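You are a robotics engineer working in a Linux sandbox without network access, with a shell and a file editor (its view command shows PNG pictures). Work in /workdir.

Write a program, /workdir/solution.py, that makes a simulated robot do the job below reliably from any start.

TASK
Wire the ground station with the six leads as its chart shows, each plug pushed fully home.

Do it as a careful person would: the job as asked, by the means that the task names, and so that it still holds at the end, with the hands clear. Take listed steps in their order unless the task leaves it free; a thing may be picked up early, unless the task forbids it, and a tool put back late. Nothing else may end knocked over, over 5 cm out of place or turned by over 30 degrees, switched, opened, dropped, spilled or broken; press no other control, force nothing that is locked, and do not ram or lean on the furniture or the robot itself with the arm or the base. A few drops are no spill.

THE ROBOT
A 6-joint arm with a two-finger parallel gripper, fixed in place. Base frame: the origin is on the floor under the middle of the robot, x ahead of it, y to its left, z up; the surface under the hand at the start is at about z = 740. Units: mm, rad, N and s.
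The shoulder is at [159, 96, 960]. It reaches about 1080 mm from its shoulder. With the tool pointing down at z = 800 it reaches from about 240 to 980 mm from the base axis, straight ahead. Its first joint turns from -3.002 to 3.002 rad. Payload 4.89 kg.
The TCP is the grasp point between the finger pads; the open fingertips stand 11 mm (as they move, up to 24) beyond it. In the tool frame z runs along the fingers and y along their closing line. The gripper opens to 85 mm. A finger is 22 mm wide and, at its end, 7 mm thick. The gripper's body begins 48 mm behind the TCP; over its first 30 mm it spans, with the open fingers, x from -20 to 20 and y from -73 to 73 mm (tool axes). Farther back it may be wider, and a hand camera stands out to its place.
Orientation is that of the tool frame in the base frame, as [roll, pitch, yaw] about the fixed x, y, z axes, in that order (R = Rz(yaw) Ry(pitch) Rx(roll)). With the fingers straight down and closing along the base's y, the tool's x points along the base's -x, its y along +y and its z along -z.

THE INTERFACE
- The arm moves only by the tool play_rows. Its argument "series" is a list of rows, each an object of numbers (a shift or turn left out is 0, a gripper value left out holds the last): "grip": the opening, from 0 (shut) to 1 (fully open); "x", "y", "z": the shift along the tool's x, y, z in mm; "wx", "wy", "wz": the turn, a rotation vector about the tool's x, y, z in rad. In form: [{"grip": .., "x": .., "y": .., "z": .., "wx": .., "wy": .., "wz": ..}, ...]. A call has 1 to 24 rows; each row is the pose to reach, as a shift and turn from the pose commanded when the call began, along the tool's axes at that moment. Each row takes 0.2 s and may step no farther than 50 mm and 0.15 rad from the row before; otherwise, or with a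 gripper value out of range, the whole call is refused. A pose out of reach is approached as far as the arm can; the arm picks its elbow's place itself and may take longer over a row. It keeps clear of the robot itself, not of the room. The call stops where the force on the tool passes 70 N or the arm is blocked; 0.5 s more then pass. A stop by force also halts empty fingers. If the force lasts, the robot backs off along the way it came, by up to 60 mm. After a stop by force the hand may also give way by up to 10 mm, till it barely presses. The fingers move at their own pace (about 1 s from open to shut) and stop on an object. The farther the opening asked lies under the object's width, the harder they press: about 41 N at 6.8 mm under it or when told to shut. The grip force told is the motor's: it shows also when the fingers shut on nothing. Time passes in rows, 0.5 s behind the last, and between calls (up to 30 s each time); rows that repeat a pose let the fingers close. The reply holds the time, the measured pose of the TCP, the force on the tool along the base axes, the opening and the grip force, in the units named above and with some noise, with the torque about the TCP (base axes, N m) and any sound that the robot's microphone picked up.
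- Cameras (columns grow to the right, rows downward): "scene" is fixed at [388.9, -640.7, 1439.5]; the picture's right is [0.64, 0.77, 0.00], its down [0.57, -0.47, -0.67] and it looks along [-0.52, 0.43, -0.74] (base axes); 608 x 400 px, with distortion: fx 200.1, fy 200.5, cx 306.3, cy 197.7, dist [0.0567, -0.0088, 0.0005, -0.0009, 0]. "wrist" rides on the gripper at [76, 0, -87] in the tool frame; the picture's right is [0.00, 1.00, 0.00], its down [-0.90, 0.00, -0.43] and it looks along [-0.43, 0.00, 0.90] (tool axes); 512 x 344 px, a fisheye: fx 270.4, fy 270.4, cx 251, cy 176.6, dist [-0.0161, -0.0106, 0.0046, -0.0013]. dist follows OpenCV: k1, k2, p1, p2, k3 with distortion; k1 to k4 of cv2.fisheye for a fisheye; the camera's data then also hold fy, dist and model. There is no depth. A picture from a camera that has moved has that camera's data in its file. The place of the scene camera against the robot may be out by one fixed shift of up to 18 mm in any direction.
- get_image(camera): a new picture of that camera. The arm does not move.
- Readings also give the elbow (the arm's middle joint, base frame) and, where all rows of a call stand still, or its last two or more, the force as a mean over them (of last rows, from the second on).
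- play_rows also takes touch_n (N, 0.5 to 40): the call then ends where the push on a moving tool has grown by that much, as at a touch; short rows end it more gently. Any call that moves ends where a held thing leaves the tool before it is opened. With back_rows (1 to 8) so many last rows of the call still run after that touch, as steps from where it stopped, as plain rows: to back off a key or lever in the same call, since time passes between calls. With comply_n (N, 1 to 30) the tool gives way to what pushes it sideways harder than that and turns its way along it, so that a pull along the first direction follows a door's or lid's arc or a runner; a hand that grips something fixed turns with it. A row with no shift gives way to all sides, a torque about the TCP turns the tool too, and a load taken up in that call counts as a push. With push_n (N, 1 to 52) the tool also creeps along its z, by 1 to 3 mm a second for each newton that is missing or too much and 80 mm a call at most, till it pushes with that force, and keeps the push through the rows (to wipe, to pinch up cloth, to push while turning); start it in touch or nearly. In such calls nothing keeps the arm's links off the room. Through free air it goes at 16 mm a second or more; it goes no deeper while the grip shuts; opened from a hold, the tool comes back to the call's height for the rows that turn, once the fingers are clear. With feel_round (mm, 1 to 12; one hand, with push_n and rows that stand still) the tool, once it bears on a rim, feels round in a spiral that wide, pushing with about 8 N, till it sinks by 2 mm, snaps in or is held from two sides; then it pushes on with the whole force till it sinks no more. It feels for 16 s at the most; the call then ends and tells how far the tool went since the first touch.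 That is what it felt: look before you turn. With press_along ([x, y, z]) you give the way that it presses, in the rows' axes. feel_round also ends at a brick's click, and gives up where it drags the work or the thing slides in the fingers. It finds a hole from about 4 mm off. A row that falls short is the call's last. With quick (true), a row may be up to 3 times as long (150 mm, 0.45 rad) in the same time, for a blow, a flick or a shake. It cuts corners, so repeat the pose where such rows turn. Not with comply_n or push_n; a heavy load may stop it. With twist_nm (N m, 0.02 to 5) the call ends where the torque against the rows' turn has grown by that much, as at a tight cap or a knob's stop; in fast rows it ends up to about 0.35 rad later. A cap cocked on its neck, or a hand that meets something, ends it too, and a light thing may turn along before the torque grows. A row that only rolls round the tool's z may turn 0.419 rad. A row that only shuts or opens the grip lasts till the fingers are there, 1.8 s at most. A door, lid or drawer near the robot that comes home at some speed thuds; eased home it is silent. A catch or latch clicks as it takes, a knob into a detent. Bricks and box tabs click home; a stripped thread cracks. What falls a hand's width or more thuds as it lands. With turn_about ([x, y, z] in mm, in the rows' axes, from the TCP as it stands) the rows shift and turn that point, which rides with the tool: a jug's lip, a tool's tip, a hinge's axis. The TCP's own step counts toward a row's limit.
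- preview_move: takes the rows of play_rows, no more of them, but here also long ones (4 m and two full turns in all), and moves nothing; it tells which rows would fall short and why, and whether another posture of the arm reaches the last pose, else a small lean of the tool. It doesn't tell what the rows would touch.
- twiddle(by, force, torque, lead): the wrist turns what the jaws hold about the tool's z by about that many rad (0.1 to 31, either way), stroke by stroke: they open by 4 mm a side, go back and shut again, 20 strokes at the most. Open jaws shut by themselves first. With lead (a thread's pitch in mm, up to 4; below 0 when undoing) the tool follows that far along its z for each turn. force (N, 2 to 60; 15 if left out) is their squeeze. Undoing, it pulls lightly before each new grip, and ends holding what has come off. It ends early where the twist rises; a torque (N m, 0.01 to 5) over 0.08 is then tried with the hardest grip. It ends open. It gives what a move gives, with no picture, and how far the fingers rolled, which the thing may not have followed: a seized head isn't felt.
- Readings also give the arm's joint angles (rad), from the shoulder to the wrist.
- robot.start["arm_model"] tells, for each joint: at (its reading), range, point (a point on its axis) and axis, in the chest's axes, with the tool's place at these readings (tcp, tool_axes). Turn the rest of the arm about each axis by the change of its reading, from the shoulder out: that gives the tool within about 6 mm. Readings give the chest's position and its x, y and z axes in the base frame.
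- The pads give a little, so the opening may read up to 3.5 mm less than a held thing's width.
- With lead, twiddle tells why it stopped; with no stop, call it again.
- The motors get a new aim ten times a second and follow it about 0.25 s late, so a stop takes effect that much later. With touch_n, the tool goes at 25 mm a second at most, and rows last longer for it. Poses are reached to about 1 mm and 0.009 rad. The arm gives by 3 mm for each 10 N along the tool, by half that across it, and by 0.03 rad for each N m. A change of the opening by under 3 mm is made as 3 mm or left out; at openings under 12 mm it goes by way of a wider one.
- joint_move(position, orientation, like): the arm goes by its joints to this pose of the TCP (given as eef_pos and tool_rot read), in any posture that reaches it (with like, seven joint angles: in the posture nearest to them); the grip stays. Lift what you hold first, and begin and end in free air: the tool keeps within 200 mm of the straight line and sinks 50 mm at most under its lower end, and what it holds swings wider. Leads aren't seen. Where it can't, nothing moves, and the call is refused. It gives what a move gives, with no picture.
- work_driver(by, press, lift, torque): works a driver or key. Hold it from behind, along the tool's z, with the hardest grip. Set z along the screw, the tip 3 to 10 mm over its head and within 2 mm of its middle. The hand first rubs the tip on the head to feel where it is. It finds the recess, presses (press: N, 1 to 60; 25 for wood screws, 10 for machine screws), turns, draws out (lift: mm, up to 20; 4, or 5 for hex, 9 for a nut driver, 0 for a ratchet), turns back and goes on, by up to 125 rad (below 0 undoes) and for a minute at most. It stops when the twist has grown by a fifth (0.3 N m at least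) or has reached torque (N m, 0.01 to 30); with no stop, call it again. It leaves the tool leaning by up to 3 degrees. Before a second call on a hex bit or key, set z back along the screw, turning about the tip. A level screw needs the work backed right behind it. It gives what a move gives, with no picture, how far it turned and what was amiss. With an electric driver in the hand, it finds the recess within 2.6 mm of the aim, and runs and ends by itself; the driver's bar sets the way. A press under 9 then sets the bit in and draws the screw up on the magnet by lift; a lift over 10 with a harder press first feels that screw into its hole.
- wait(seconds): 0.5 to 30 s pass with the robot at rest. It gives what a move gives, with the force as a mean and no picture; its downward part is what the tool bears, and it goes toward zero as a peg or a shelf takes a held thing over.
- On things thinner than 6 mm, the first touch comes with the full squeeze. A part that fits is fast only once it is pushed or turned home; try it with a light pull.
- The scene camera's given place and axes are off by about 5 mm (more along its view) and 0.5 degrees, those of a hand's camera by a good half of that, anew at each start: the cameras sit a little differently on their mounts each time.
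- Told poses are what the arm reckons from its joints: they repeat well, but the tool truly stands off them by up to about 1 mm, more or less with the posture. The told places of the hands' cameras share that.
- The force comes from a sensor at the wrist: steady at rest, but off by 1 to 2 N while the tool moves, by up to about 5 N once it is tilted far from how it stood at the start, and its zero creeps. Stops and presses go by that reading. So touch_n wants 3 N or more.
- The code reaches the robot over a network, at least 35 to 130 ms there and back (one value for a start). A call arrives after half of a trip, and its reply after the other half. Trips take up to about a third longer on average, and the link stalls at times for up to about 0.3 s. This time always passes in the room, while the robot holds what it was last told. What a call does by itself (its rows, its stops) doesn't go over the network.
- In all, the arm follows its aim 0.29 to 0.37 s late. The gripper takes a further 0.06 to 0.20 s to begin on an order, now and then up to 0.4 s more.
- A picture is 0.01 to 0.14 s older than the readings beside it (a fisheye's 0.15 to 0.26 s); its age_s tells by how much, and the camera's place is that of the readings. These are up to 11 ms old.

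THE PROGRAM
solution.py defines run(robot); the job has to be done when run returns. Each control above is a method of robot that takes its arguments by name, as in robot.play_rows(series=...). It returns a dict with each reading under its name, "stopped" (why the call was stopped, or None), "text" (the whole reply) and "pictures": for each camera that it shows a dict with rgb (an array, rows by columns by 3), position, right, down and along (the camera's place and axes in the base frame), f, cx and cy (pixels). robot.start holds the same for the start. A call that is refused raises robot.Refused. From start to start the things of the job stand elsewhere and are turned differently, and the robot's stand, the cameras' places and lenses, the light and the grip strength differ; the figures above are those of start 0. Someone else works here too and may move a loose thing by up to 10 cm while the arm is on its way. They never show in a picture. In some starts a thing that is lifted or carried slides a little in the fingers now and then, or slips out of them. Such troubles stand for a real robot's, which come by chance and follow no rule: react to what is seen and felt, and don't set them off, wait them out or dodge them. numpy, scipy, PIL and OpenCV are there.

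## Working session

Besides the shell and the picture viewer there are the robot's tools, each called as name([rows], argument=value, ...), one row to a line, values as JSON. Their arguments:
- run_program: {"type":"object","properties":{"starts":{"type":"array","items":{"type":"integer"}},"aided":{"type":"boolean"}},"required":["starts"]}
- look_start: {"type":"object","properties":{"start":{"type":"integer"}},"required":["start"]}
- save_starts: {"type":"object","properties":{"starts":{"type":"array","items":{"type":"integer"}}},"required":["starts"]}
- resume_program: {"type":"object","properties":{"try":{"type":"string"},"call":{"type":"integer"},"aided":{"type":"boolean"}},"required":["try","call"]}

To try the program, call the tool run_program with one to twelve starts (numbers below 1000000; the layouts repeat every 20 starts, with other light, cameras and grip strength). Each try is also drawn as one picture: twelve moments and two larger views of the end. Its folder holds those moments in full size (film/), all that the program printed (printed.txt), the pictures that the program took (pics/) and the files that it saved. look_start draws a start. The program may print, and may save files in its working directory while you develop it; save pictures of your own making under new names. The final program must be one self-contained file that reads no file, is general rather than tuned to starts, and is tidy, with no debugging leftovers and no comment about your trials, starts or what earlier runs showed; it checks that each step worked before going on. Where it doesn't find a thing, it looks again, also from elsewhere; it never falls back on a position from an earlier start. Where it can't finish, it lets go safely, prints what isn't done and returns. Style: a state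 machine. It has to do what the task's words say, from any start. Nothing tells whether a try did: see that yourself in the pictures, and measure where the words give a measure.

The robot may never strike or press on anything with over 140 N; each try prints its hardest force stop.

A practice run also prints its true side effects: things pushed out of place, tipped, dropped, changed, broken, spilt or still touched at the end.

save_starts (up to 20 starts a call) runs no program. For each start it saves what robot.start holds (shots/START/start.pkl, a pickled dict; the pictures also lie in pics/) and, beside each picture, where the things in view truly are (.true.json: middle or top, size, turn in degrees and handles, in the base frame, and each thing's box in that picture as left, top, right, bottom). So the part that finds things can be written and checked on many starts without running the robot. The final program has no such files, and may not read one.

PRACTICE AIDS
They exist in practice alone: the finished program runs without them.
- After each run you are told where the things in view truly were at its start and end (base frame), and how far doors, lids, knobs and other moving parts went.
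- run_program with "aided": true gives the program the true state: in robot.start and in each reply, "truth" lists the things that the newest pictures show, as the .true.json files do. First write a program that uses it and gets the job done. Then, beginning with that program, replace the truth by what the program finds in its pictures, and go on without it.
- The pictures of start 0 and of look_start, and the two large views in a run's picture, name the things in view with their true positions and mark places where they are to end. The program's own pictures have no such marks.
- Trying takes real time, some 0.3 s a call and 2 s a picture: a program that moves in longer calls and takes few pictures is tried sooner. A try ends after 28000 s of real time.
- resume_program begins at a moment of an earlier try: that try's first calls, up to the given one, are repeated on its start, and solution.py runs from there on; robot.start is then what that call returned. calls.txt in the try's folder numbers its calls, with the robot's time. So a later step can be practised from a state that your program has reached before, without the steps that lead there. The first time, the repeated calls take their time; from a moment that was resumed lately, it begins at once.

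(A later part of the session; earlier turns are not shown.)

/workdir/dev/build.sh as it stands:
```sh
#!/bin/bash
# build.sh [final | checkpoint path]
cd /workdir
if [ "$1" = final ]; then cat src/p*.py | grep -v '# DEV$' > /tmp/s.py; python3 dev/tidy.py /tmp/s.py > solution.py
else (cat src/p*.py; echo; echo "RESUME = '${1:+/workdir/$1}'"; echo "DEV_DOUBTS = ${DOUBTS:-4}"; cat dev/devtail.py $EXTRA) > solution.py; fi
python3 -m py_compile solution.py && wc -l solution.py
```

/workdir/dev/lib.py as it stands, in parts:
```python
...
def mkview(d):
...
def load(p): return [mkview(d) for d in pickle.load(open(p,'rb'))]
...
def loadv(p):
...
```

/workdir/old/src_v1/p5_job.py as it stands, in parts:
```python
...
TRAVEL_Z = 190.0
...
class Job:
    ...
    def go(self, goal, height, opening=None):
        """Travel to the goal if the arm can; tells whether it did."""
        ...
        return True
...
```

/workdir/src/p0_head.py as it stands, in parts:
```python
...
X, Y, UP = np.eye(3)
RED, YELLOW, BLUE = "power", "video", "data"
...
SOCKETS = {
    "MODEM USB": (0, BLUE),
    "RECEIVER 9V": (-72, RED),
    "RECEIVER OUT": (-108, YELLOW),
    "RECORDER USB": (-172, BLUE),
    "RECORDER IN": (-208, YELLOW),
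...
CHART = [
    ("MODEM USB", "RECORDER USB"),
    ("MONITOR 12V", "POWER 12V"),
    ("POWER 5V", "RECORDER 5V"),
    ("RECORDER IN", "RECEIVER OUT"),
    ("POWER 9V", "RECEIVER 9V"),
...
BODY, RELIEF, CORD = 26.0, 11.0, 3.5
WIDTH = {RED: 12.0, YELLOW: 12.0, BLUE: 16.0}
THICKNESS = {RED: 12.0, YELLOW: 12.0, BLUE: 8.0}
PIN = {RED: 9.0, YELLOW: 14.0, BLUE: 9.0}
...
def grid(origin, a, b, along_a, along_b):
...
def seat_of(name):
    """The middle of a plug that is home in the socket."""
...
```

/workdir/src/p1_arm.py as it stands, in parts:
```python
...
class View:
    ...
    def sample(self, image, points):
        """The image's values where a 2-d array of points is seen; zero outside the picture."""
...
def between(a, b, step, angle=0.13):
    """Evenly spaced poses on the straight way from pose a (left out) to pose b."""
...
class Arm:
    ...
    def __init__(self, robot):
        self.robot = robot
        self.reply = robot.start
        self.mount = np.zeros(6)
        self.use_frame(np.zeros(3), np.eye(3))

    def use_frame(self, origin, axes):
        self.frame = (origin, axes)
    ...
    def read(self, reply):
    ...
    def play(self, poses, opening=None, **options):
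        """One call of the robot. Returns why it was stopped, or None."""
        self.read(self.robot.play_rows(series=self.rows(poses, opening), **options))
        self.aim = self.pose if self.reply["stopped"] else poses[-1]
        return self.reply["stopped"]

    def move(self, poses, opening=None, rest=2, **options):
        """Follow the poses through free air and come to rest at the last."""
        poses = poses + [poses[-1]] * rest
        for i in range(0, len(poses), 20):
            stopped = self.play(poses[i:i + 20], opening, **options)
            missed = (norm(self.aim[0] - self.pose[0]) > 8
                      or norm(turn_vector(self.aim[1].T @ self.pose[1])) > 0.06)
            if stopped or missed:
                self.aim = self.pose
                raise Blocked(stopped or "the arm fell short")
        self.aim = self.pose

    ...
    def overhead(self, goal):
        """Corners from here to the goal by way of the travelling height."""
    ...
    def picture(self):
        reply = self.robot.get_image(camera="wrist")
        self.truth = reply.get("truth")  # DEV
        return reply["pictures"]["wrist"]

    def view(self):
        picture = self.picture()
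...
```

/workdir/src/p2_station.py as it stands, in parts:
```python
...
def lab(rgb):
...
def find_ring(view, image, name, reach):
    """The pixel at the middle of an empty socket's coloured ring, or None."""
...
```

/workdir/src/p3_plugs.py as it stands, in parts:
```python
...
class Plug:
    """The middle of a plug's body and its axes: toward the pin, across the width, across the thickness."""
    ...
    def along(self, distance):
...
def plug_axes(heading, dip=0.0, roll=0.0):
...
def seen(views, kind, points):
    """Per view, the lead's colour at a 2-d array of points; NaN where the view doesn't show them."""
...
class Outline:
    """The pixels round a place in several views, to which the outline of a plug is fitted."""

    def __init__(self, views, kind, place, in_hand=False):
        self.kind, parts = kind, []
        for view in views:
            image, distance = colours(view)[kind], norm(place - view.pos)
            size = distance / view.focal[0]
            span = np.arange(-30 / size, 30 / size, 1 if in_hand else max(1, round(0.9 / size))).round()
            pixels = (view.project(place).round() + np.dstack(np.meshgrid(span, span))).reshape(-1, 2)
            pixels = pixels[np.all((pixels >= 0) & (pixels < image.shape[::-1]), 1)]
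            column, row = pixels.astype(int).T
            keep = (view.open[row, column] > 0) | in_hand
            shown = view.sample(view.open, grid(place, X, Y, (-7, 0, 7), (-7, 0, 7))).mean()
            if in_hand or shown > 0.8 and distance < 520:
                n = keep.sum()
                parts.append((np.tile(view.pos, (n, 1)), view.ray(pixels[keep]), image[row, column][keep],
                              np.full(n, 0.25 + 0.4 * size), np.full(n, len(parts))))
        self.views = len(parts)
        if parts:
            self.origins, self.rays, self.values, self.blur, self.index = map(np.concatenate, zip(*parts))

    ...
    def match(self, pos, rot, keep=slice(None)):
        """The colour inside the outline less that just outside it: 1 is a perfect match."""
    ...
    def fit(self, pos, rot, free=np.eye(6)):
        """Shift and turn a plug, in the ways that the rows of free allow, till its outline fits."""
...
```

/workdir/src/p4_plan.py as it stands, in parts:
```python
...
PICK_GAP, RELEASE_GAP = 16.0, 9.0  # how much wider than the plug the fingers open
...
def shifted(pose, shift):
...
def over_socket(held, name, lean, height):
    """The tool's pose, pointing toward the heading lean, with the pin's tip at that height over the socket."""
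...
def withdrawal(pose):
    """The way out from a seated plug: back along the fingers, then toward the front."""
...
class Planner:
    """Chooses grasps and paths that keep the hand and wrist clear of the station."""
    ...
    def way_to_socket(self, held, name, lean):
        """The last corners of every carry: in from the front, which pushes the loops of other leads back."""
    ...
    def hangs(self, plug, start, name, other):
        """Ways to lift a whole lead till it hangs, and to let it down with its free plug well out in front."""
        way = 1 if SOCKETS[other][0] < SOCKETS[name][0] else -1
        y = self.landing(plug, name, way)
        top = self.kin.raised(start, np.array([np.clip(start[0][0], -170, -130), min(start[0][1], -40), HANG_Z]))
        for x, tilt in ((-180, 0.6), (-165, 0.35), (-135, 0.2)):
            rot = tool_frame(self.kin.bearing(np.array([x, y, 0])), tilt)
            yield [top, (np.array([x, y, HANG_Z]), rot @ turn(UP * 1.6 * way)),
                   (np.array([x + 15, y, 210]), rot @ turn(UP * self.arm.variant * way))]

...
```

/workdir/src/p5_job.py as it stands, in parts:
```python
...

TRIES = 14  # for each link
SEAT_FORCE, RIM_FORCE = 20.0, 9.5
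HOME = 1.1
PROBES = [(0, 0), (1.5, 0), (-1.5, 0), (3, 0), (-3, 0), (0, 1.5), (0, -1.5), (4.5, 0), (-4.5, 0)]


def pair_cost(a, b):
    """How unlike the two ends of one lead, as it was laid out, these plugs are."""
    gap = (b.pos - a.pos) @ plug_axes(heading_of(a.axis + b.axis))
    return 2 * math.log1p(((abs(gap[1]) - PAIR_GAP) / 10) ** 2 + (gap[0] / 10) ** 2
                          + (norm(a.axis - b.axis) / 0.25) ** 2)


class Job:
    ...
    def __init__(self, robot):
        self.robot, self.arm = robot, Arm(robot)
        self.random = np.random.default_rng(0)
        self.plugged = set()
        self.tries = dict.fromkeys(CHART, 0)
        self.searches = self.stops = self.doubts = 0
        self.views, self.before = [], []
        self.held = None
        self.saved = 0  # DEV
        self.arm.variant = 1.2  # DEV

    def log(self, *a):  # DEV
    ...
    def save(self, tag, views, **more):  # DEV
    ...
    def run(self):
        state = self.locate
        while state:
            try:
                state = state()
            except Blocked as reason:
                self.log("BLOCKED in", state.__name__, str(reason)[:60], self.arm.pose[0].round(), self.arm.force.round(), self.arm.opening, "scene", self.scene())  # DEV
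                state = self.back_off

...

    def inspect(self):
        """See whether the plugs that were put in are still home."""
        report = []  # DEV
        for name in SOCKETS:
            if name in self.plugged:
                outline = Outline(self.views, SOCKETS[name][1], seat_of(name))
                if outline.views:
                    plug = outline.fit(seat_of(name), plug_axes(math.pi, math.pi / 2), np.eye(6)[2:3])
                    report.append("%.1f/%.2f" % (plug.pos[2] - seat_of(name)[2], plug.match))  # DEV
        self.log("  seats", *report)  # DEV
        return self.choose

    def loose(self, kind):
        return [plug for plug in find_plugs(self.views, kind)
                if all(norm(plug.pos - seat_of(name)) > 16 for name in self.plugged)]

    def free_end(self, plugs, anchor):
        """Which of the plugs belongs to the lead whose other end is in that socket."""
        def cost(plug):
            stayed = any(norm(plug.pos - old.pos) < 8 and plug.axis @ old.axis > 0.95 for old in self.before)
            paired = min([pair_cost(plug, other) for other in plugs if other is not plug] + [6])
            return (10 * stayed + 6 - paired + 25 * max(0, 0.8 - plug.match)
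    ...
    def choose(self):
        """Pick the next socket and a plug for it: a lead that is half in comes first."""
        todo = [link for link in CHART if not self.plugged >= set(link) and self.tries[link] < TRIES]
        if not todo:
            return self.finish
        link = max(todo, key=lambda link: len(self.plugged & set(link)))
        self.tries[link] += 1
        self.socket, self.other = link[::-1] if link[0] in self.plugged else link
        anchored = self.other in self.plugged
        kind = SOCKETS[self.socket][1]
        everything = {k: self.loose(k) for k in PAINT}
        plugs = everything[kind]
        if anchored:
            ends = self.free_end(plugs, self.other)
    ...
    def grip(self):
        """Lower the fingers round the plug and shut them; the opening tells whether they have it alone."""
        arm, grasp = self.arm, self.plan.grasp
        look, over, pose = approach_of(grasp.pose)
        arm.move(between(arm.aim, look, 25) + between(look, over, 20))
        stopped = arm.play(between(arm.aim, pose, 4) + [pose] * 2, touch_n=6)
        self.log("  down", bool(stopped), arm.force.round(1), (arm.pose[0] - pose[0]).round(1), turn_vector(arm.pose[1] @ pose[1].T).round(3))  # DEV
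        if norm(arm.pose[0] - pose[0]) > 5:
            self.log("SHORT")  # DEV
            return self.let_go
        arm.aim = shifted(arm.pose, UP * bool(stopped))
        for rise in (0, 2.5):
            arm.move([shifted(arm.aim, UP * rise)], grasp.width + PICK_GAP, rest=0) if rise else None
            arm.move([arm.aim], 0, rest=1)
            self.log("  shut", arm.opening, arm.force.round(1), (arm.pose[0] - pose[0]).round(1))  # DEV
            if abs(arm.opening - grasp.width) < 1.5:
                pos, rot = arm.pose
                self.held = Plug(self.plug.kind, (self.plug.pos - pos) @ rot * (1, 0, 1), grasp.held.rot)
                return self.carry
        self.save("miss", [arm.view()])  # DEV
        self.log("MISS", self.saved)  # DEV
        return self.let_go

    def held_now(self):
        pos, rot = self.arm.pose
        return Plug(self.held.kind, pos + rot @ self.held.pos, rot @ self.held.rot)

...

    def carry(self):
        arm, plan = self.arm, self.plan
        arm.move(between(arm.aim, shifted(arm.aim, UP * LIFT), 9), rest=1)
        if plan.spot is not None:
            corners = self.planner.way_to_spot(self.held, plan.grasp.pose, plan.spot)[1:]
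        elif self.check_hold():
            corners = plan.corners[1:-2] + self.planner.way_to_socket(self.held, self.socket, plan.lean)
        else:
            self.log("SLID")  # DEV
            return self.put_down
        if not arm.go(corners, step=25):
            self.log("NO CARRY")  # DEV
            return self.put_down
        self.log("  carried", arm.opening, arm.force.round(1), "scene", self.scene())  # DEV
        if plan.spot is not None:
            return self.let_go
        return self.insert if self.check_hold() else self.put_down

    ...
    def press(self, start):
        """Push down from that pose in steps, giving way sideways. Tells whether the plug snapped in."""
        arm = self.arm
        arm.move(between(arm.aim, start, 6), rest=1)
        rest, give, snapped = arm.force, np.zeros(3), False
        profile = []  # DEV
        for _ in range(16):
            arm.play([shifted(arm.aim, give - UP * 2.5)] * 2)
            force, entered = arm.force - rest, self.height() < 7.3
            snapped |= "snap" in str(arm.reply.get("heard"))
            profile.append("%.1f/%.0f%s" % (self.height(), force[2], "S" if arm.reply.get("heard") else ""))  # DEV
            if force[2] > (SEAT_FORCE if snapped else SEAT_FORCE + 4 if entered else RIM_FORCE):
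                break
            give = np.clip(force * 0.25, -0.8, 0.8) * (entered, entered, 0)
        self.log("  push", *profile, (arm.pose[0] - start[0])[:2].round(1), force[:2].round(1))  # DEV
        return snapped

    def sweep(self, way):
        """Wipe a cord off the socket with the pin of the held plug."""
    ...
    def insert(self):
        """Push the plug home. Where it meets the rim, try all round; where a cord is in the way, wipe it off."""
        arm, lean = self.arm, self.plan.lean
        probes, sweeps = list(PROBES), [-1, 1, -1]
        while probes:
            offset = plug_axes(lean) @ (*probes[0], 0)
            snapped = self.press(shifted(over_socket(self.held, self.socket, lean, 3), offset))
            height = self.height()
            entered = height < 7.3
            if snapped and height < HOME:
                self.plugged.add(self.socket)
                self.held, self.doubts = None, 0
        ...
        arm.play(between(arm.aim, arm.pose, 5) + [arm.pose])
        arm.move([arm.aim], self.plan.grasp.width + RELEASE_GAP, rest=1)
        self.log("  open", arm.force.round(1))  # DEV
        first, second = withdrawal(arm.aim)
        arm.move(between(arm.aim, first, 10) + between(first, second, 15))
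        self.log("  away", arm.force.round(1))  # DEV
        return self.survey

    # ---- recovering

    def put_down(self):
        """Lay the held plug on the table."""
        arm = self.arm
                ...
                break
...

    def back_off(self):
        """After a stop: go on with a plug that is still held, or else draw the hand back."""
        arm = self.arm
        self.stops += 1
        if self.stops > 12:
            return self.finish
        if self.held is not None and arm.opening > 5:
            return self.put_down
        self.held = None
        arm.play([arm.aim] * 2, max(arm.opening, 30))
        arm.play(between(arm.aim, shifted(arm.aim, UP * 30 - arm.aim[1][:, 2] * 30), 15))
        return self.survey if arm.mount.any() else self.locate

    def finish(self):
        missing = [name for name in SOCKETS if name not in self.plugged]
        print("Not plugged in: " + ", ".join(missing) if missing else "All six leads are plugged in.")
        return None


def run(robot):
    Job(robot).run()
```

```bash
cd /workdir && ls runs/022_start9 runs/023_start9 runs/024_start9 | head -80; for r in 022 023 024; do cut -c1-220 runs/${r}_start9/log.txt; done; ls /tmp/*.py; cat dev/x1.py; cat dev/t18.py
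```

```text
runs/022_start9:
c1037.pkl
calls.txt
film
film.png
printed.txt
solution.py

runs/023_start9:
c1037.pkl
calls.txt
film
film.png
log.txt
pics
printed.txt
solution.py
v083_survey.pkl
v084_near.pkl
v085_held.pkl
v086_held.pkl
v087_held.pkl
v088_survey.pkl

runs/024_start9:
c1037.pkl
calls.txt
film
film.png
log.txt
pics
printed.txt
solution.py
v083_survey.pkl
v084_near.pkl
v085_held.pkl
v086_held.pkl
v087_held.pkl
v088_held.pkl
v089_held.pkl
v090_held.pkl
v091_survey.pkl
1306 [call 1037]
1326 survey 83 n 7 scene 29
1326   seats -3.9/0.79 -0.1/0.71 -3.7/0.57 -1.0/0.79 -0.8/0.78 0.1/0.69 1.0/0.67 0.8/0.71 -0.1/0.76 -1.1/0.80
1326 -> POWER 9V p(-77.7 -19.1 6.0 h19 t-0 r0 m0.80) spot None held p(-2.2 0.0 24.4 h0 t-36 r0 m0.00) w 12.0 cost 0.8 q6 2.97 lean 0 [[-180.0, -336.0, 390.0]]
1348   near 84 6 p(-76.8 -18.3 6.0 h20 t-0 r0 m0.86) [0.8 0.8 0. ]
1352   down False [-0.8 -1.1  0.8] [-0.2 -0.1  0.4] [-0.002  0.002  0.004]
1354   shut 11.8 [-0.9 -0.7  1. ] [-0.3 -0.1  0.5]
1356    held 85 11.8 slide 0.6 m0.79
1376   carried 11.8 [-1.7 -0.7 -0. ] scene 30
1376    held 86 11.8 slide 1.7 m0.76
1388   push 8.9/0 8.4/3 7.2/6 5.7/10 5.2/13 4.0/17 1.0/16S 0.5/20 0.4/24 [-0.1  0.4] [1.3 0.5]
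1388    held 87 11.8 slide 3.2 m0.62
1388   height -2.8
1391   open [-2.1 -0.9  1.6]
1394   away [-2.6 -0.4  0.4]
1414 survey 88 n 7 scene 31
1306 [call 1037]
1326 survey 83 n 7 scene 29
1326   seats -3.5/0.78 -0.2/0.69 -4.2/0.58 -1.3/0.78 -1.0/0.78 -0.1/0.71 1.1/0.68 1.1/0.71 -0.6/0.77 -1.4/0.81
1326 -> POWER 9V p(-77.6 -19.1 6.0 h20 t-0 r0 m0.81) spot None held p(-2.2 0.0 24.4 h-0 t-36 r-0 m0.00) w 12.0 cost 0.8 q6 2.97 lean 0 [[-180.0, -336.0, 390.0]]
1347   near 84 6 p(-76.8 -18.3 6.0 h19 t-0 r0 m0.86) [0.9 0.8 0. ]
1352   down False [ 0.  -1.3 -0. ] [-0.1  0.5 -0.2] [-0.004 -0.002  0.003]
1354   shut 11.8 [-0.  -1.3  0.2] [-0.1  0.5 -0.1]
1355    held 85 11.8 slide 1.0 m0.80
1376   carried 11.8 [-2.6 -0.8  0. ] scene 30
1376    held 86 11.8 slide 4.1 m0.78
1387   push 9.5/0 7.6/0 6.2/3 4.9/6 3.5/7 2.7/12 1.7/15 -0.7/15S -0.8/20 [0.2 0.2] [-0.8  0.6]
1387 SHORT -0.8
1389    pull 0.7 -1.9 None
1390    pull 5.5 3.1 pop
1392    pull 6.9 0.4 None
1393    pull 8.9 -0.2 None
1394    pull 11.2 -0.5 None
1395    held 87 11.8 slide -1.7 m0.74
1397   sweep [-0.2 -0.5 -0. ] [-2.  -1.3  0.1] None
1398   sweep [-0.6 -0.6  0.2] [-2.3 -0.6  0.6] None
1400   sweep [ 0.1 -0.2  0.2] [-1.3 -0.6 -0.1] None
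1402   sweep [-0.1  0.1 -0.6] [-1.5 -0.5 -0.3] None
1404   sweep [-0.1  0.1 -0.5] [-2.4 -0.7 -0.6] None
1406   sweep [-0.3 -0.1 -0. ] [-2.5 -0.5  0.2] None
1406    held 88 11.8 slide -1.4 m0.76
1417   push 10.3/3 8.3/5 7.2/8 6.2/9 5.3/14 2.7/13 1.2/16S 2.4/21 [-0.3  0.6] [-0.8  1.2]
1417 SHORT 2.4
1419    pull 3.8 -2.6 None
1420    pull 9.4 1.3 pop
1422    pull 10.1 -0.6 None
1423    held 89 11.8 slide 0.5 m0.70
1425   sweep [ 0.1 -0.   0.3] [-1.3 -0.5  0.2] None
1426   sweep [0.1 0.3 0.7] [-2.2 -0.4 -0.3] None
1428   sweep [0.6 0.2 0.7] [-3.1 -1.1  0.2] None
1430   sweep [-0.4  0.1  0.9] [-4.6 -0.4  2.4] None
1432   sweep [-0.4  0.2 -0.1] [-2.3 -0.8 -0.8] None
1435   sweep [ 0.1 -0.3  0.3] [-1.3 -1.5  0.1] None
1435    held 90 11.8 slide -0.6 m0.77
1446   push 10.2/2 8.6/4 7.5/6 6.1/9 5.3/12 4.4/16 0.7/14S 0.8/19 0.7/25 [-0.2  0.8] [-1.  1.]
1449   open [-3.6 -0.9  0.3]
1452   away [-2.2 -0.3 -0.2]
1472 survey 91 n 7 scene 31
/tmp/x.py

SURVEY = [(-100, -10), (-130, -160), (-90, -310), (-130, -460), (-100, -610)]
class Exp(Job):
    def look_at(self, x, y, distance=310, tilts=(0.4, 0.55, 0.7)):
        return Job.look_at(self, x, y, distance, tilts)

    def calibrate(self):
        arm = self.arm
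        pose = look_pose(np.array([-100, -270, 0.]), tool_frame(0, 0.5), 400)
        q = arm.kin.solve(*pose)
        like = np.zeros(7); like[arm.kin.joints] = q
        ok = arm.joint_move(pose, like.tolist())
        self.log("flip", ok, q.round(2), arm.q, arm.reply["text"][-200:])
        pictures = []
        for y, tilts, roll, distance in ((-100, (0.4, 0.55), 0, 200), (-400, (0.4, 0.55), 0, 200),
                                         (-400, (1.1, 0.9), 0, 200), (-120, (1.1, 0.9), 0, 200),
                                         (-150, (0.6,), 1.4, 230), (-350, (0.7, 0.55), -1.4, 220)):
            poses = (look_pose(np.array([0, y, SOCKET_Z]), tool_frame(0, tilt) @ turn(UP * roll), distance) for tilt in tilts)
            if any(self.go([pose]) for pose in poses):
                pictures.append(self.arm.picture())
        result = calibrate(pictures, self.arm.frame)
        frame, self.arm.mount = result
        self.arm.use_frame(*frame)
        self.log("calib", len(pictures), frame[0].round(1), arm.mount.round(2), "base", arm.kin.points[0].round())
        return self.first

    def first(self):
        self.survey()
        self.variant = int(abs(self.robot.start["eef_pos"][0]) * 10)
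        for n, (kind, name, pick) in enumerate(((YELLOW, "MONITOR IN", 0), (RED, "RECORDER 5V", 1), (BLUE, "RECORDER USB", 0), (RED, "RECEIVER 9V", 2))):
            if n == 0:
                self.all = {k: find_plugs(self.views, k) for k in PAINT}
                self.log(self.all)
            plugs = self.all[kind][:{RED: 6, YELLOW: 4, BLUE: 2}[kind]]
            pairs = min(pairings(plugs, len(plugs) // 2), key=lambda pairs: sum(pair_cost(*pair, []) for pair in pairs))
            pairs.sort(key=lambda pair: pair[0].pos[1] + pair[1].pos[1])
            try:
                self.one(sorted(pairs[pick], key=lambda p: p.pos[1]), name, n)
            except Blocked as e:
                self.log("blocked", e)
                self.back_off()
        return None

    def one(self, pair, name, n):
        arm = self.arm
        v = (self.variant + n) % 6
        planner = Planner(arm, self.plugged, self.views, [])
        for skew in (0, 0.1, -0.1, 0.2, -0.2):
            q = arm.kin.solve(*make_grasp(pair[0], 1.31, skew, False).pose)
            if arm.kin.allows(q, 0.06): break
        w = np.sign(q[5])
        s = w if v % 2 == 0 else -w     # partner's side
        plug = pair[0] if s > 0 else pair[1]
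        for skew in (0, 0.1, -0.1, 0.2, -0.2, 0.3, -0.3):
            grasp = make_grasp(plug, 1.31, skew, False); q = arm.kin.solve(*grasp.pose)
            if arm.kin.allows(q, 0.06) and np.sign(q[5]) == w: break
        self.log(name, "variant", v, "w", w, "s", s, plug, q.round(2), "held", grasp.held)
        look, over, pose = approach_of(grasp.pose)
        if not self.go([(np.array([-170, look[0][1], 170.]), turn(-Y * 0.25) @ look[1]), look], grasp.width + PICK_GAP):
            self.log("no go"); return
        view = arm.view(); self.save("near", [view], plug=plug.__dict__)
        outline = Outline([view], plug.kind, plug.pos)
        if outline.views:
            now = outline.fit(plug.pos, plug.rot, np.eye(6)[[0, 1, 5]])
            self.log("  near", now, (now.pos - plug.pos).round(1))
            if now.match < 0.55: return
        arm.move(between(arm.aim, over, 20))
        arm.move(between(arm.aim, pose, 7))
        self.log("  down", arm.force.round(1), (arm.pose[0] - pose[0]).round(1), turn_vector(arm.pose[1] @ pose[1].T).round(3))
        arm.move([arm.aim], 0, rest=1)
        self.log("  shut", arm.opening, arm.force.round(1), (arm.pose[0] - pose[0]).round(1))
        if abs(arm.opening - grasp.width) > 1.5:
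            self.grasp = grasp; self.let_go(); return
        held = grasp.held
        end = over_socket(held, name, upright(0), 25)
        ys = end[0][1]
        P = lambda x, y, z, tilt, roll: (np.array([x, y, z], float), tool_frame(0, tilt) @ turn(UP * roll * w))
        y0 = pose[0][1]
        up = (pose[0] + UP * 30, pose[1])
        yl = ys - w * 110
        if v < 2:
            corners = [up, P(-170, y0, 110, 1.1, 2.6), P(-170, ys, 110, 1.1, 1.5), P(-150, ys, 110, 1.31, 0), end]
        elif v < 4:
            corners = [up, P(-170, y0, 130, 0.8, 2.6), P(-170, y0, 400, 1.31, 2.6), P(-190, ys, 400, 1.31, 0), P(-190, ys, 170, 1.1, 0), end]
        else:
            corners = [up, P(-170, y0, 130, 0.8, 2.6), P(-170, y0, 420, 1.31, 2.6), P(-200, yl, 420, 1.31, 2.6), P(-200, yl, 330, 1.31, 2.6), P(-110, ys, 170, 1.31, 2.2), P(-70, ys, 130, 1.31, 0), end]
        for corner in corners:
            if not self.go([corner], step=20):
                self.log("no way", corner[0], arm.kin.solve(*corner), self.robot.preview_move(series=arm.rows([corner]))["text"]); self.grasp = grasp; self.let_go(); return
            if corner is not up:
                self.robot.get_image(camera="scene")
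        at = lambda h: over_socket(held, name, upright(0), h)
        arm.move(between(arm.aim, at(4), 8))
        self.save("hover", [arm.view()], held=held.__dict__, name=name)
        f0 = arm.force
        prof = []
        for d in range(0, 12):
            arm.play([(arm.aim[0] - UP * 2.5, at(0)[1])] * 2)
            f = arm.force - f0
            prof.append("%.1f/%.1f%s" % ((arm.pose[0] - at(0)[0])[2], f[2], "S" if arm.reply.get("heard") else ""))
            if d == 1: self.save("touch", [arm.view()], held=held.__dict__, name=name)
            if f[2] > 21: break
        self.log("  push", f0.round(1), " ".join(prof), (arm.pose[0] - at(0)[0]).round(1), f.round(1))
        self.save("pushed", [arm.view()], held=held.__dict__, name=name)
        arm.play(between(arm.aim, arm.pose, 5) + [arm.pose])
        self.grasp = grasp
        self.plugged.add(name)
        self.release()
        self.robot.get_image(camera="scene")
        y = SOCKETS[name][0]
        views = [v for p in ((-100, y + 130), (-130, y), (-100, y - 130)) for v in self.look_at(*p)]
        self.save("survey", views)
        new = [p for p in find_plugs(views, plug.kind) if p.match > 0.68 and norm(p.pos - socket_at(name)) > 20 and all(norm(p.pos - o.pos) > 8 for o in self.all[plug.kind])]
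        for p in new: p.pos = p.pos - (0, y, 0)
        self.log("  RESULT v", v, "w", w, "s", s, name, new)

def run(robot):
    Exp(robot).run()
exec(open('/workdir/dev/lib.py').read())
import re
D=[]
for run in sorted(glob.glob('runs/021_*')+glob.glob('runs/019_*')):
    L=open(run+'/log.txt').read().split(' -> ')[1:]
    for b in L:
        m=re.search(r'hover (\d+) slide',b); l=re.search(r'lifted (\d+) slide',b); P=[x for x in b.split('\n') if 'push' in x]
        if not m or not P or 'S' not in P[-1] or len(P)>3: continue
        depth=float(re.findall(r'(-?[\d.]+)/-?[\d.]+',P[-1])[-1]); w=float(re.search(r' w ([\d.]+)',b)[1])
        out=[]
        for n,t in ((l[1],'lifted'),(m[1],'hover')):
            V,_,more=loadv(f'{run}/v{int(n):03d}_{t}.pkl'); out.append((V[0],Plug(**more['held'])))
        k=out[0][1].kind; true=depth+{RED:9,YELLOW:14,BLUE:12}[k]
        D.append((run[-9:],m[1],k,w,true,out))
pickle.dump([(a,b,c,d,e,[({k:x for k,x in v.__dict__.items()},h.__dict__) for v,h in o]) for a,b,c,d,e,o in D],open('dev/held.pkl','wb'))
ims=[]
for run,n,k,w,true,out in sorted(D,key=lambda d:d[2]):
    v,h=out[1]; pos,rot=v.hand[0]; c=pos+rot@h.pos; R=rot@h.rot; top=(THICKNESS[k] if w>10 else 16)/2
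    side=R[:,2]*np.sign(R[:,2]@(v.pos-c))
    im=v.sample(v.rgb,grid(c+side*top+R[:,0]*true,-R[:,0],R[:,1],np.arange(-26,26,.25),np.arange(-10,10,.25)))[...,::-1].copy()
    im=np.clip(im*1.5,0,255).astype(np.uint8)
    for y in (52,156): im[y,:8]=(0,255,0); im[y,-8:]=(0,255,0)
    ims.append(im)
while len(ims)%16: ims.append(ims[0]*0)
cv2.imwrite('view/a.png',np.vstack([np.hstack(ims[i:i+16]) for i in range(0,len(ims),16)]))cut: runs/022_start9/log.txt: No such file or directory
```

```bash
cd /workdir && cat > dev/t20.py <<'EOF'
exec(open('/workdir/dev/lib.py').read())
R={}
for run in sys.argv[1:]:
  for f in sorted(glob.glob(run+'/v*_survey.pkl'))[::2]:
    V,pl,_=loadv(f); im=[lab(v.rgb) for v in V]
    for name in SOCKETS:
        k=SOCKETS[name][1]
        n=sum(find_ring(v,i,name,2) is not None for v,i in zip(V,im))
        o=Outline(V,k,seat_of(name)); p=o.fit(seat_of(name),plug_axes(math.pi,math.pi/2),np.eye(6)[2:3])
        R.setdefault((name,name in pl),[]).append((n,p.pos[2]-seat_of(name)[2],p.match,o.match(seat_of(name),plug_axes(math.pi,math.pi/2))))
np.set_printoptions(precision=2)
for key in sorted(R,key=lambda k:(k[1],SOCKETS[k[0]][1])):
    A=np.array(R[key]); print(key,len(A),'min',A.min(0),'mean',A.mean(0),'max',A.max(0))
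EOF
time python3 dev/t20.py runs/021_start*
```

```text
('MODEM USB', False) 4 min [  1.   -15.03   0.4    0.11] mean [  2.   -14.04   0.41   0.14] max [  4.   -12.56   0.43   0.21]
('RECORDER USB', False) 5 min [  2.   -19.36   0.32   0.04] mean [  3.4  -15.54   0.39   0.08] max [  5.   -13.21   0.43   0.13]
('RECEIVER 9V', False) 30 min [  3.   -44.48  -0.09   0.16] mean [  4.1  -28.2    0.19   0.22] max [ 5.   -8.49  0.39  0.28]
('RECORDER 5V', False) 13 min [  3.   -41.45   0.02   0.15] mean [  4.92 -20.5    0.25   0.22] max [ 7.   -8.54  0.36  0.26]
('POWER 9V', False) 26 min [  2.   -47.71  -0.08   0.13] mean [  3.19 -35.08   0.05   0.18] max [ 5.   -0.23  0.26  0.26]
('POWER 5V', False) 13 min [  2.   -81.28  -0.09   0.1 ] mean [  3.92 -44.07   0.02   0.16] max [  5.   -16.61   0.25   0.2 ]
('POWER 12V', False) 9 min [  3.   -65.82  -0.     0.1 ] mean [  4.78 -32.93   0.11   0.14] max [ 6.   -2.52  0.2   0.2 ]
('MONITOR 12V', False) 9 min [  3.   -13.93   0.39   0.12] mean [  3.89 -11.59   0.43   0.23] max [  5.   -10.16   0.53   0.32]
('RECEIVER OUT', False) 19 min [   1.   -106.71   -0.07    0.1 ] mean [  4.21 -47.39   0.04   0.18] max [ 5.   -4.85  0.29  0.24]
('RECORDER IN', False) 17 min [  4.   -14.21   0.33   0.11] mean [  4.94 -12.21   0.37   0.2 ] max [  6.   -10.05   0.41   0.24]
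('RECORDER OUT', False) 26 min [  3.   -13.36   0.34   0.12] mean [  4.73 -11.13   0.38   0.2 ] max [ 7.   -4.93  0.4   0.29]
('MONITOR IN', False) 22 min [  3.   -18.23   0.43   0.15] mean [  3.95 -12.97   0.5    0.24] max [  6.   -10.61   0.52   0.31]
('MODEM USB', True) 26 min [ 0.   -4.76  0.75  0.72] mean [ 0.   -3.58  0.81  0.76] max [ 0.   -1.18  0.85  0.79]
('RECORDER USB', True) 25 min [ 0.   -6.18  0.59  0.52] mean [ 0.   -4.17  0.63  0.58] max [ 0.   -0.2   0.7   0.65]
('POWER 12V', True) 21 min [ 0.   -0.9   0.65  0.65] mean [0.   1.27 0.71 0.72] max [0.   2.85 0.76 0.77]
('MONITOR 12V', True) 21 min [ 0.   -3.89  0.75  0.76] mean [ 0.   -1.45  0.82  0.8 ] max [0.   0.77 0.85 0.84]
('RECORDER 5V', True) 17 min [ 0.   -2.37  0.71  0.71] mean [ 0.   -0.59  0.79  0.79] max [0.   0.55 0.85 0.85]
('POWER 5V', True) 17 min [ 0.   -2.25  0.38  0.38] mean [ 0.   -0.13  0.7   0.7 ] max [0.   2.66 0.78 0.78]
('POWER 9V', True) 4 min [ 0.   -1.55  0.68  0.68] mean [0.   0.26 0.76 0.75] max [0.   1.77 0.8  0.8 ]
('RECORDER IN', True) 13 min [ 0.   -1.96  0.72  0.7 ] mean [ 0.08 -0.58  0.79  0.78] max [1.   1.13 0.82 0.81]
('RECEIVER OUT', True) 11 min [ 0.   -1.4   0.63  0.62] mean [0.   0.48 0.7  0.69] max [0.   3.7  0.76 0.76]
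('MONITOR IN', True) 8 min [ 0.   -2.95  0.78  0.73] mean [ 0.   -0.79  0.79  0.78] max [0.   0.48 0.8  0.8 ]
('RECORDER OUT', True) 4 min [ 0.   -3.69  0.76  0.68] mean [ 0.   -0.91  0.78  0.76] max [0.   0.78 0.8  0.79]
real	0m16.863s
user	0m16.855s
sys	0m0.231s
```

```bash
cd /workdir && python3 - <<'EOF'
import re
def sub(path, a, b, n=1):
    s=open(path).read(); assert s.count(a)>=1, (path,a); s=s.replace(a,b) if n==0 else s.replace(a,b,n); open(path,'w').write(s)

# ---- plugs: edge estimator, Outline without in_hand
p='src/p3_plugs.py'
sub(p,'def __init__(self, views, kind, place, in_hand=False):','def __init__(self, views, kind, place):')
sub(p,'1 if in_hand else max(1, round(0.9 / size))','max(1, round(0.9 / size))')
sub(p,'keep = (view.open[row, column] > 0) | in_hand','keep = view.open[row, column] > 0')
sub(p,'if in_hand or shown > 0.8 and distance < 520:','if shown > 0.8 and distance < 520:')
s=open(p).read().rstrip('\n')+'''


def slide_of(view, plug, width):
    """How far a held plug has slid toward its pin, by the two ends of its body; None if they aren't seen."""
    cell, across = 0.25, plug.rot[:, 2] * np.sign(plug.rot[:, 2] @ (view.pos - plug.pos))
    face = plug.pos + across * ((WIDTH[plug.kind] + THICKNESS[plug.kind] - width) / 2 - 0.7)
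    span = np.arange(-30, 30.1, cell)
    strip = view.sample(view.rgb.astype(np.float32), grid(face, plug.axis, plug.rot[:, 1], span, np.linspace(-1.5, 1.5, 7)))
    falls = -ndimage.gaussian_filter1d(np.log(strip.mean(1) + 10), 0.75 / cell, axis=0, order=1) / cell
    length = round((BODY - 1) / cell)
    shoulder = (falls @ {RED: (1, -0.5, -0.5), YELLOW: (0.5, 0.5, -1), BLUE: (-1, 0, 1)}[plug.kind])[length:]
    rear = falls.mean(1)[:-length]
    best = np.argmax(np.sqrt(shoulder.clip(0)) + np.sqrt(rear.clip(0)))
    return span[best] + (BODY - 1) / 2 if shoulder[best] > 0.08 else None
'''
open(p,'w').write(s)

p='src/p1_arm.py'
sub(p,'''        self.mount = np.zeros(6)
        self.use_frame(np.zeros(3), np.eye(3))
''','''        self.mount = np.zeros(6)
        self.pops = 0
        self.use_frame(np.zeros(3), np.eye(3))
''')
sub(p,'''        self.aim = self.pose if self.reply["stopped"] else poses[-1]
        return self.reply["stopped"]
''','''        self.aim = self.pose if self.reply["stopped"] else poses[-1]
        self.pops += self.heard("pop")
        if self.reply.get("heard"):  # DEV
            print("%.0f      heard" % self.reply["time"], self.reply["heard"], self.pose[0].round(), file=open("log.txt", "a"))  # DEV
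        return self.reply["stopped"]

    def heard(self, sound):
        return sound in str(self.reply.get("heard"))

    def ease(self, shift, step=5):
        """Take the load off the tool and shift it, whether or not it gets all the way."""
        goal = (self.pose[0] + shift, self.aim[1])
        self.play(between(self.aim, goal, step)[-20:] + [goal])
''')
sub(p,'''        self.truth = reply.get("truth")  # DEV
''','''        self.truth = reply.get("truth")  # DEV
        if reply.get("heard"):  # DEV
            print("      heard in picture", reply["heard"], file=open("log.txt", "a"))  # DEV
''')
p='src/p4_plan.py'
sub(p,'self.arm.variant * way','1.2 * way')
p='src/p5_job.py'
sub(p,'        self.arm.variant = 1.2  # DEV\n','')
EOF
grep -n "heard" runs/024_start9/calls.txt | head -5; sed -n 1040,1046p runs/024_start9/calls.txt | cut -c1-300
```

```text
1040 1313.2 s play_rows
1041 1313.3 s get_image
1042 1313.3 s preview_move
1043 1315.5 s play_rows
1044 1315.5 s get_image
1045 1315.6 s preview_move
1046 1317.7 s play_rows
```

```bash
cd /workdir && python3 - <<'EOF'
def sub(path, a, b):
    s=open(path).read(); assert s.count(a)==1, (path,a,s.count(a)); open(path,'w').write(s.replace(a,b))
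def block(path, start, end, new):
    s=open(path).read(); i=s.index(start); j=s.index(end,i); open(path,'w').write(s[:i]+new+s[j:])
p='src/p5_job.py'
block(p,'TRIES = 14','\n\ndef pair_cost','''TRIES = 14  # for each link
STOPS = 12  # blocked moves in all
SEAT_FORCE, RIM_FORCE = 20.0, 9.5
ENTERED, HOME = 7.3, 1.8  # heights of a plug over its seat: with the pin past the rim, and fully in
PROBES = [(0, 0), (1.5, 0), (-1.5, 0), (3, 0), (-3, 0), (0, 1.5), (0, -1.5), (4.5, 0), (-4.5, 0)]
''')
sub(p,'        self.plugged = set()\n','        self.plugged = {}  # for each socket that has its plug, the plan that brought it there\n')
sub(p,'self.searches = self.stops = self.doubts = 0','self.searches = self.stops = self.doubts = self.rechecks = 0')
sub(p,'except Blocked as reason:','except (Blocked, self.robot.Refused) as reason:')
sub(p,'not self.plugged >= set(link)','not self.plugged.keys() >= set(link)')
sub(p,'len(self.plugged & set(link))','len(self.plugged.keys() & link)')
block(p,'    def inspect(self):','    def loose(self','''    def inspect(self):
        """See whether the plugs that were put in are still home; a pop tells that one isn't."""
        arm, rises = self.arm, {}
        for name in list(self.plugged):
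            rise = rise_of(self.views, name)
            if rise is not None:
                rises[name] = rise
            else:
                self.log("PULLED", name)  # DEV
                del self.plugged[name]
                arm.pops = max(0, arm.pops - 1)
        self.log("  seats", *["%.1f" % rises[name] for name in SOCKETS if name in rises], "pops", arm.pops)  # DEV
        suspects = [name for name in rises if rises[name] > (2 if arm.pops else 5.5)]
        if not suspects or self.rechecks >= 6:
            arm.pops = 0
            return self.choose
        self.rechecks += 1
        self.socket = max(suspects, key=rises.get)
        return self.retake

''')
block(p,'        for rise in (0, 2.5):\n            arm.move([shifted','        self.save("miss"','''        for _ in range(2):
            arm.move([arm.aim], 0, rest=1)
            self.log("  shut", arm.opening, arm.force.round(1), (arm.pose[0] - pose[0]).round(1))  # DEV
            if self.holds():
                pos, rot = arm.pose
                self.held = Plug(self.plug.kind, (self.plug.pos - pos) @ rot * (1, 0, 1), grasp.held.rot)
                return self.carry
            arm.move([arm.aim], grasp.width + PICK_GAP, rest=0)
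            arm.move([shifted(arm.aim, UP * 2.5)], rest=1)
''')
block(p,'    def held_now(self):','    def carry(self):','''    def retake(self):
        """Draw a plug that stands too high out of its socket, to put it in afresh."""
        arm, plan = self.arm, self.plugged[self.socket]
        self.plan, grasp = plan, plan.grasp
        self.other = next(name for link in CHART if self.socket in link for name in link if name != self.socket)
        self.planner = Planner(arm, self.plugged.keys() - {self.socket}, self.views, [])
        pose = over_socket(grasp.held, self.socket, plan.lean, 3 - PIN[grasp.held.kind])
        first, second = withdrawal(pose)
        self.log("RETAKE", self.socket)  # DEV
        if not arm.go(arm.overhead(second), grasp.width + RELEASE_GAP):
            return self.choose
        arm.move(between(arm.aim, first, 15) + between(first, pose, 6), touch_n=10)
        arm.move([arm.aim], 0, rest=1)
        if not self.holds():
            return self.release
        del self.plugged[self.socket]
        self.held = Plug(grasp.held.kind, grasp.held.pos, grasp.held.rot)
        arm.ease(UP * (PIN[self.held.kind] + 12), 3)
        arm.pops = 0
        return self.insert if self.check_hold() else self.put_down

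    def holds(self):
        return abs(self.arm.opening - self.plan.grasp.width) < 1.5

    def held_now(self):
        pos, rot = self.arm.pose
        return Plug(self.held.kind, pos + rot @ self.held.pos, rot @ self.held.rot)

    def check_hold(self):
        """Measure how far the plug has slid along itself in the fingers. Tells whether it still sits well."""
        view, grasp = self.arm.view(), self.plan.grasp
        self.save("held", [view], held=self.held.__dict__, name=self.socket)  # DEV
        slide = slide_of(view, self.held_now(), grasp.width)
        self.log("   held", self.saved, self.arm.opening, "slide", slide)  # DEV
        if slide is None or not self.holds():
            return False
        self.held.pos = self.held.along(slide)
        return -4 < (self.held.pos - grasp.held.pos) @ self.held.axis < 7

''')
sub(p,'self.height() < 7.3','self.height() < ENTERED')
sub(p,'snapped |= "snap" in str(arm.reply.get("heard"))','snapped |= arm.heard("snap")')
block(p,'        probes, sweeps = list(PROBES)','    # ---- recovering','''        probes, sweeps, pops = list(PROBES), [-1, 1, -1], arm.pops
        while probes:
            offset = plug_axes(lean) @ (*probes[0], 0)
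            snapped = self.press(shifted(over_socket(self.held, self.socket, lean, 3), offset))
            arm.ease(np.zeros(3))
            height = self.height()
            self.log("  eased %.1f" % height, arm.force.round(1))  # DEV
            if snapped and height < HOME:
                self.plugged[self.socket] = self.plan
                self.held, self.doubts = None, 0
                return self.release
            self.log("RIM" if height > ENTERED else "SHORT" if snapped else "NO SNAP", "%.1f" % height)  # DEV
            arm.ease(UP * (PIN[self.held.kind] + 6 - height), 3)
            arm.pops = min(arm.pops, pops)
            if height < ENTERED and not self.check_hold():
                break
            if sweeps and (height < 4.5 or height > PIN[self.held.kind] + 2.3):
                self.sweep(sweeps.pop(0))
            else:
                probes.pop(0)
        arm.move(between(arm.aim, self.planner.way_to_socket(self.held, self.socket, lean)[0], 10))
        return self.put_down

    def release(self):
        arm = self.arm
        arm.move([arm.aim], self.plan.grasp.width + RELEASE_GAP, rest=1)
        self.log("  open", arm.force.round(1))  # DEV
        first, second = withdrawal(arm.aim)
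        arm.move(between(arm.aim, first, 10) + between(first, second, 15))
        self.log("  away", arm.force.round(1))  # DEV
        return self.survey

''')
block(p,'    def back_off(self):','\n\ndef run(robot)','''    def back_off(self):
        """After a stop: rise a little with a plug that is still held, or else draw the hand back."""
        arm = self.arm
        self.stops += 1
        if self.stops > STOPS + 2:
            return self.report
        if self.held is not None and arm.opening > 5 and self.stops <= STOPS:
            arm.ease(UP * 20)
            arm.aim = arm.pose
            return self.put_down
        self.held = None
        arm.play([arm.aim] * 4, max(arm.opening, 25))
        arm.ease(UP * 30 - arm.aim[1][:, 2] * 30, 15)
        arm.aim = arm.pose
        if self.stops > STOPS:
            return self.finish
        return self.survey if arm.mount.any() else self.locate

    def finish(self):
        """Leave the hand above the work."""
        if self.arm.pose[0][2] < TRAVEL_Z - 30:
            self.arm.go(self.arm.overhead(self.arm.aim)[:1])
        return self.report

    def report(self):
        missing = [name for name in SOCKETS if name not in self.plugged]
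        print("Not plugged in: " + ", ".join(missing) if missing else "All six leads are plugged in.")
        return None
''')
p='src/p3_plugs.py'
s=open(p).read().rstrip('\n')+'''


def rise_of(views, name):
    """About how high a plug stands over its seat in that socket, or None if the socket is empty."""
    kind, upright = SOCKETS[name][1], plug_axes(math.pi, math.pi / 2)
    outline = Outline(views, kind, seat_of(name))
    if not outline.views:
        return 0.0
    if outline.match(seat_of(name), upright) < 0.36 and any(
            find_ring(view, lab(view.rgb), name, 2) is not None for view in views):
        return None
    return outline.fit(seat_of(name), upright, np.eye(6)[2:3]).pos[2] - seat_of(name)[2] + 4 * (kind == BLUE)
'''
open(p,'w').write(s)
EOF
cat > dev/t21.py <<'EOF'
exec(open('/workdir/dev/lib.py').read())
D=pickle.load(open('dev/held.pkl','rb')); R={}
for run,n,k,w,true,out in D:
    r=[]
    for vd,hd in out:
        v=mkview(vd); h=Plug(**hd); pos,rot=v.hand[0]
        s=slide_of(v,Plug(k,pos+rot@h.pos,rot@h.rot),w); r.append(np.nan if s is None else s-true)
    R.setdefault(k,[]).append(r)
for k in R: A=np.array(R[k]); print(k,A.mean(0),A.std(0),A.min(0),A.max(0))
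EOF
python3 dev/t21.py; DOUBTS=6 dev/build.sh
```

```text
data [0.6 0.3] [1.1 0.6] [-1.1 -0.7] [2.  1.2]
power [ 0.2 -0.1] [1.  0.5] [-2.6 -1.1] [1.6 0.8]
video [0.6 0. ] [0.8 0.4] [-1.1 -0.7] [1.6 0.6]
1439 solution.py
```

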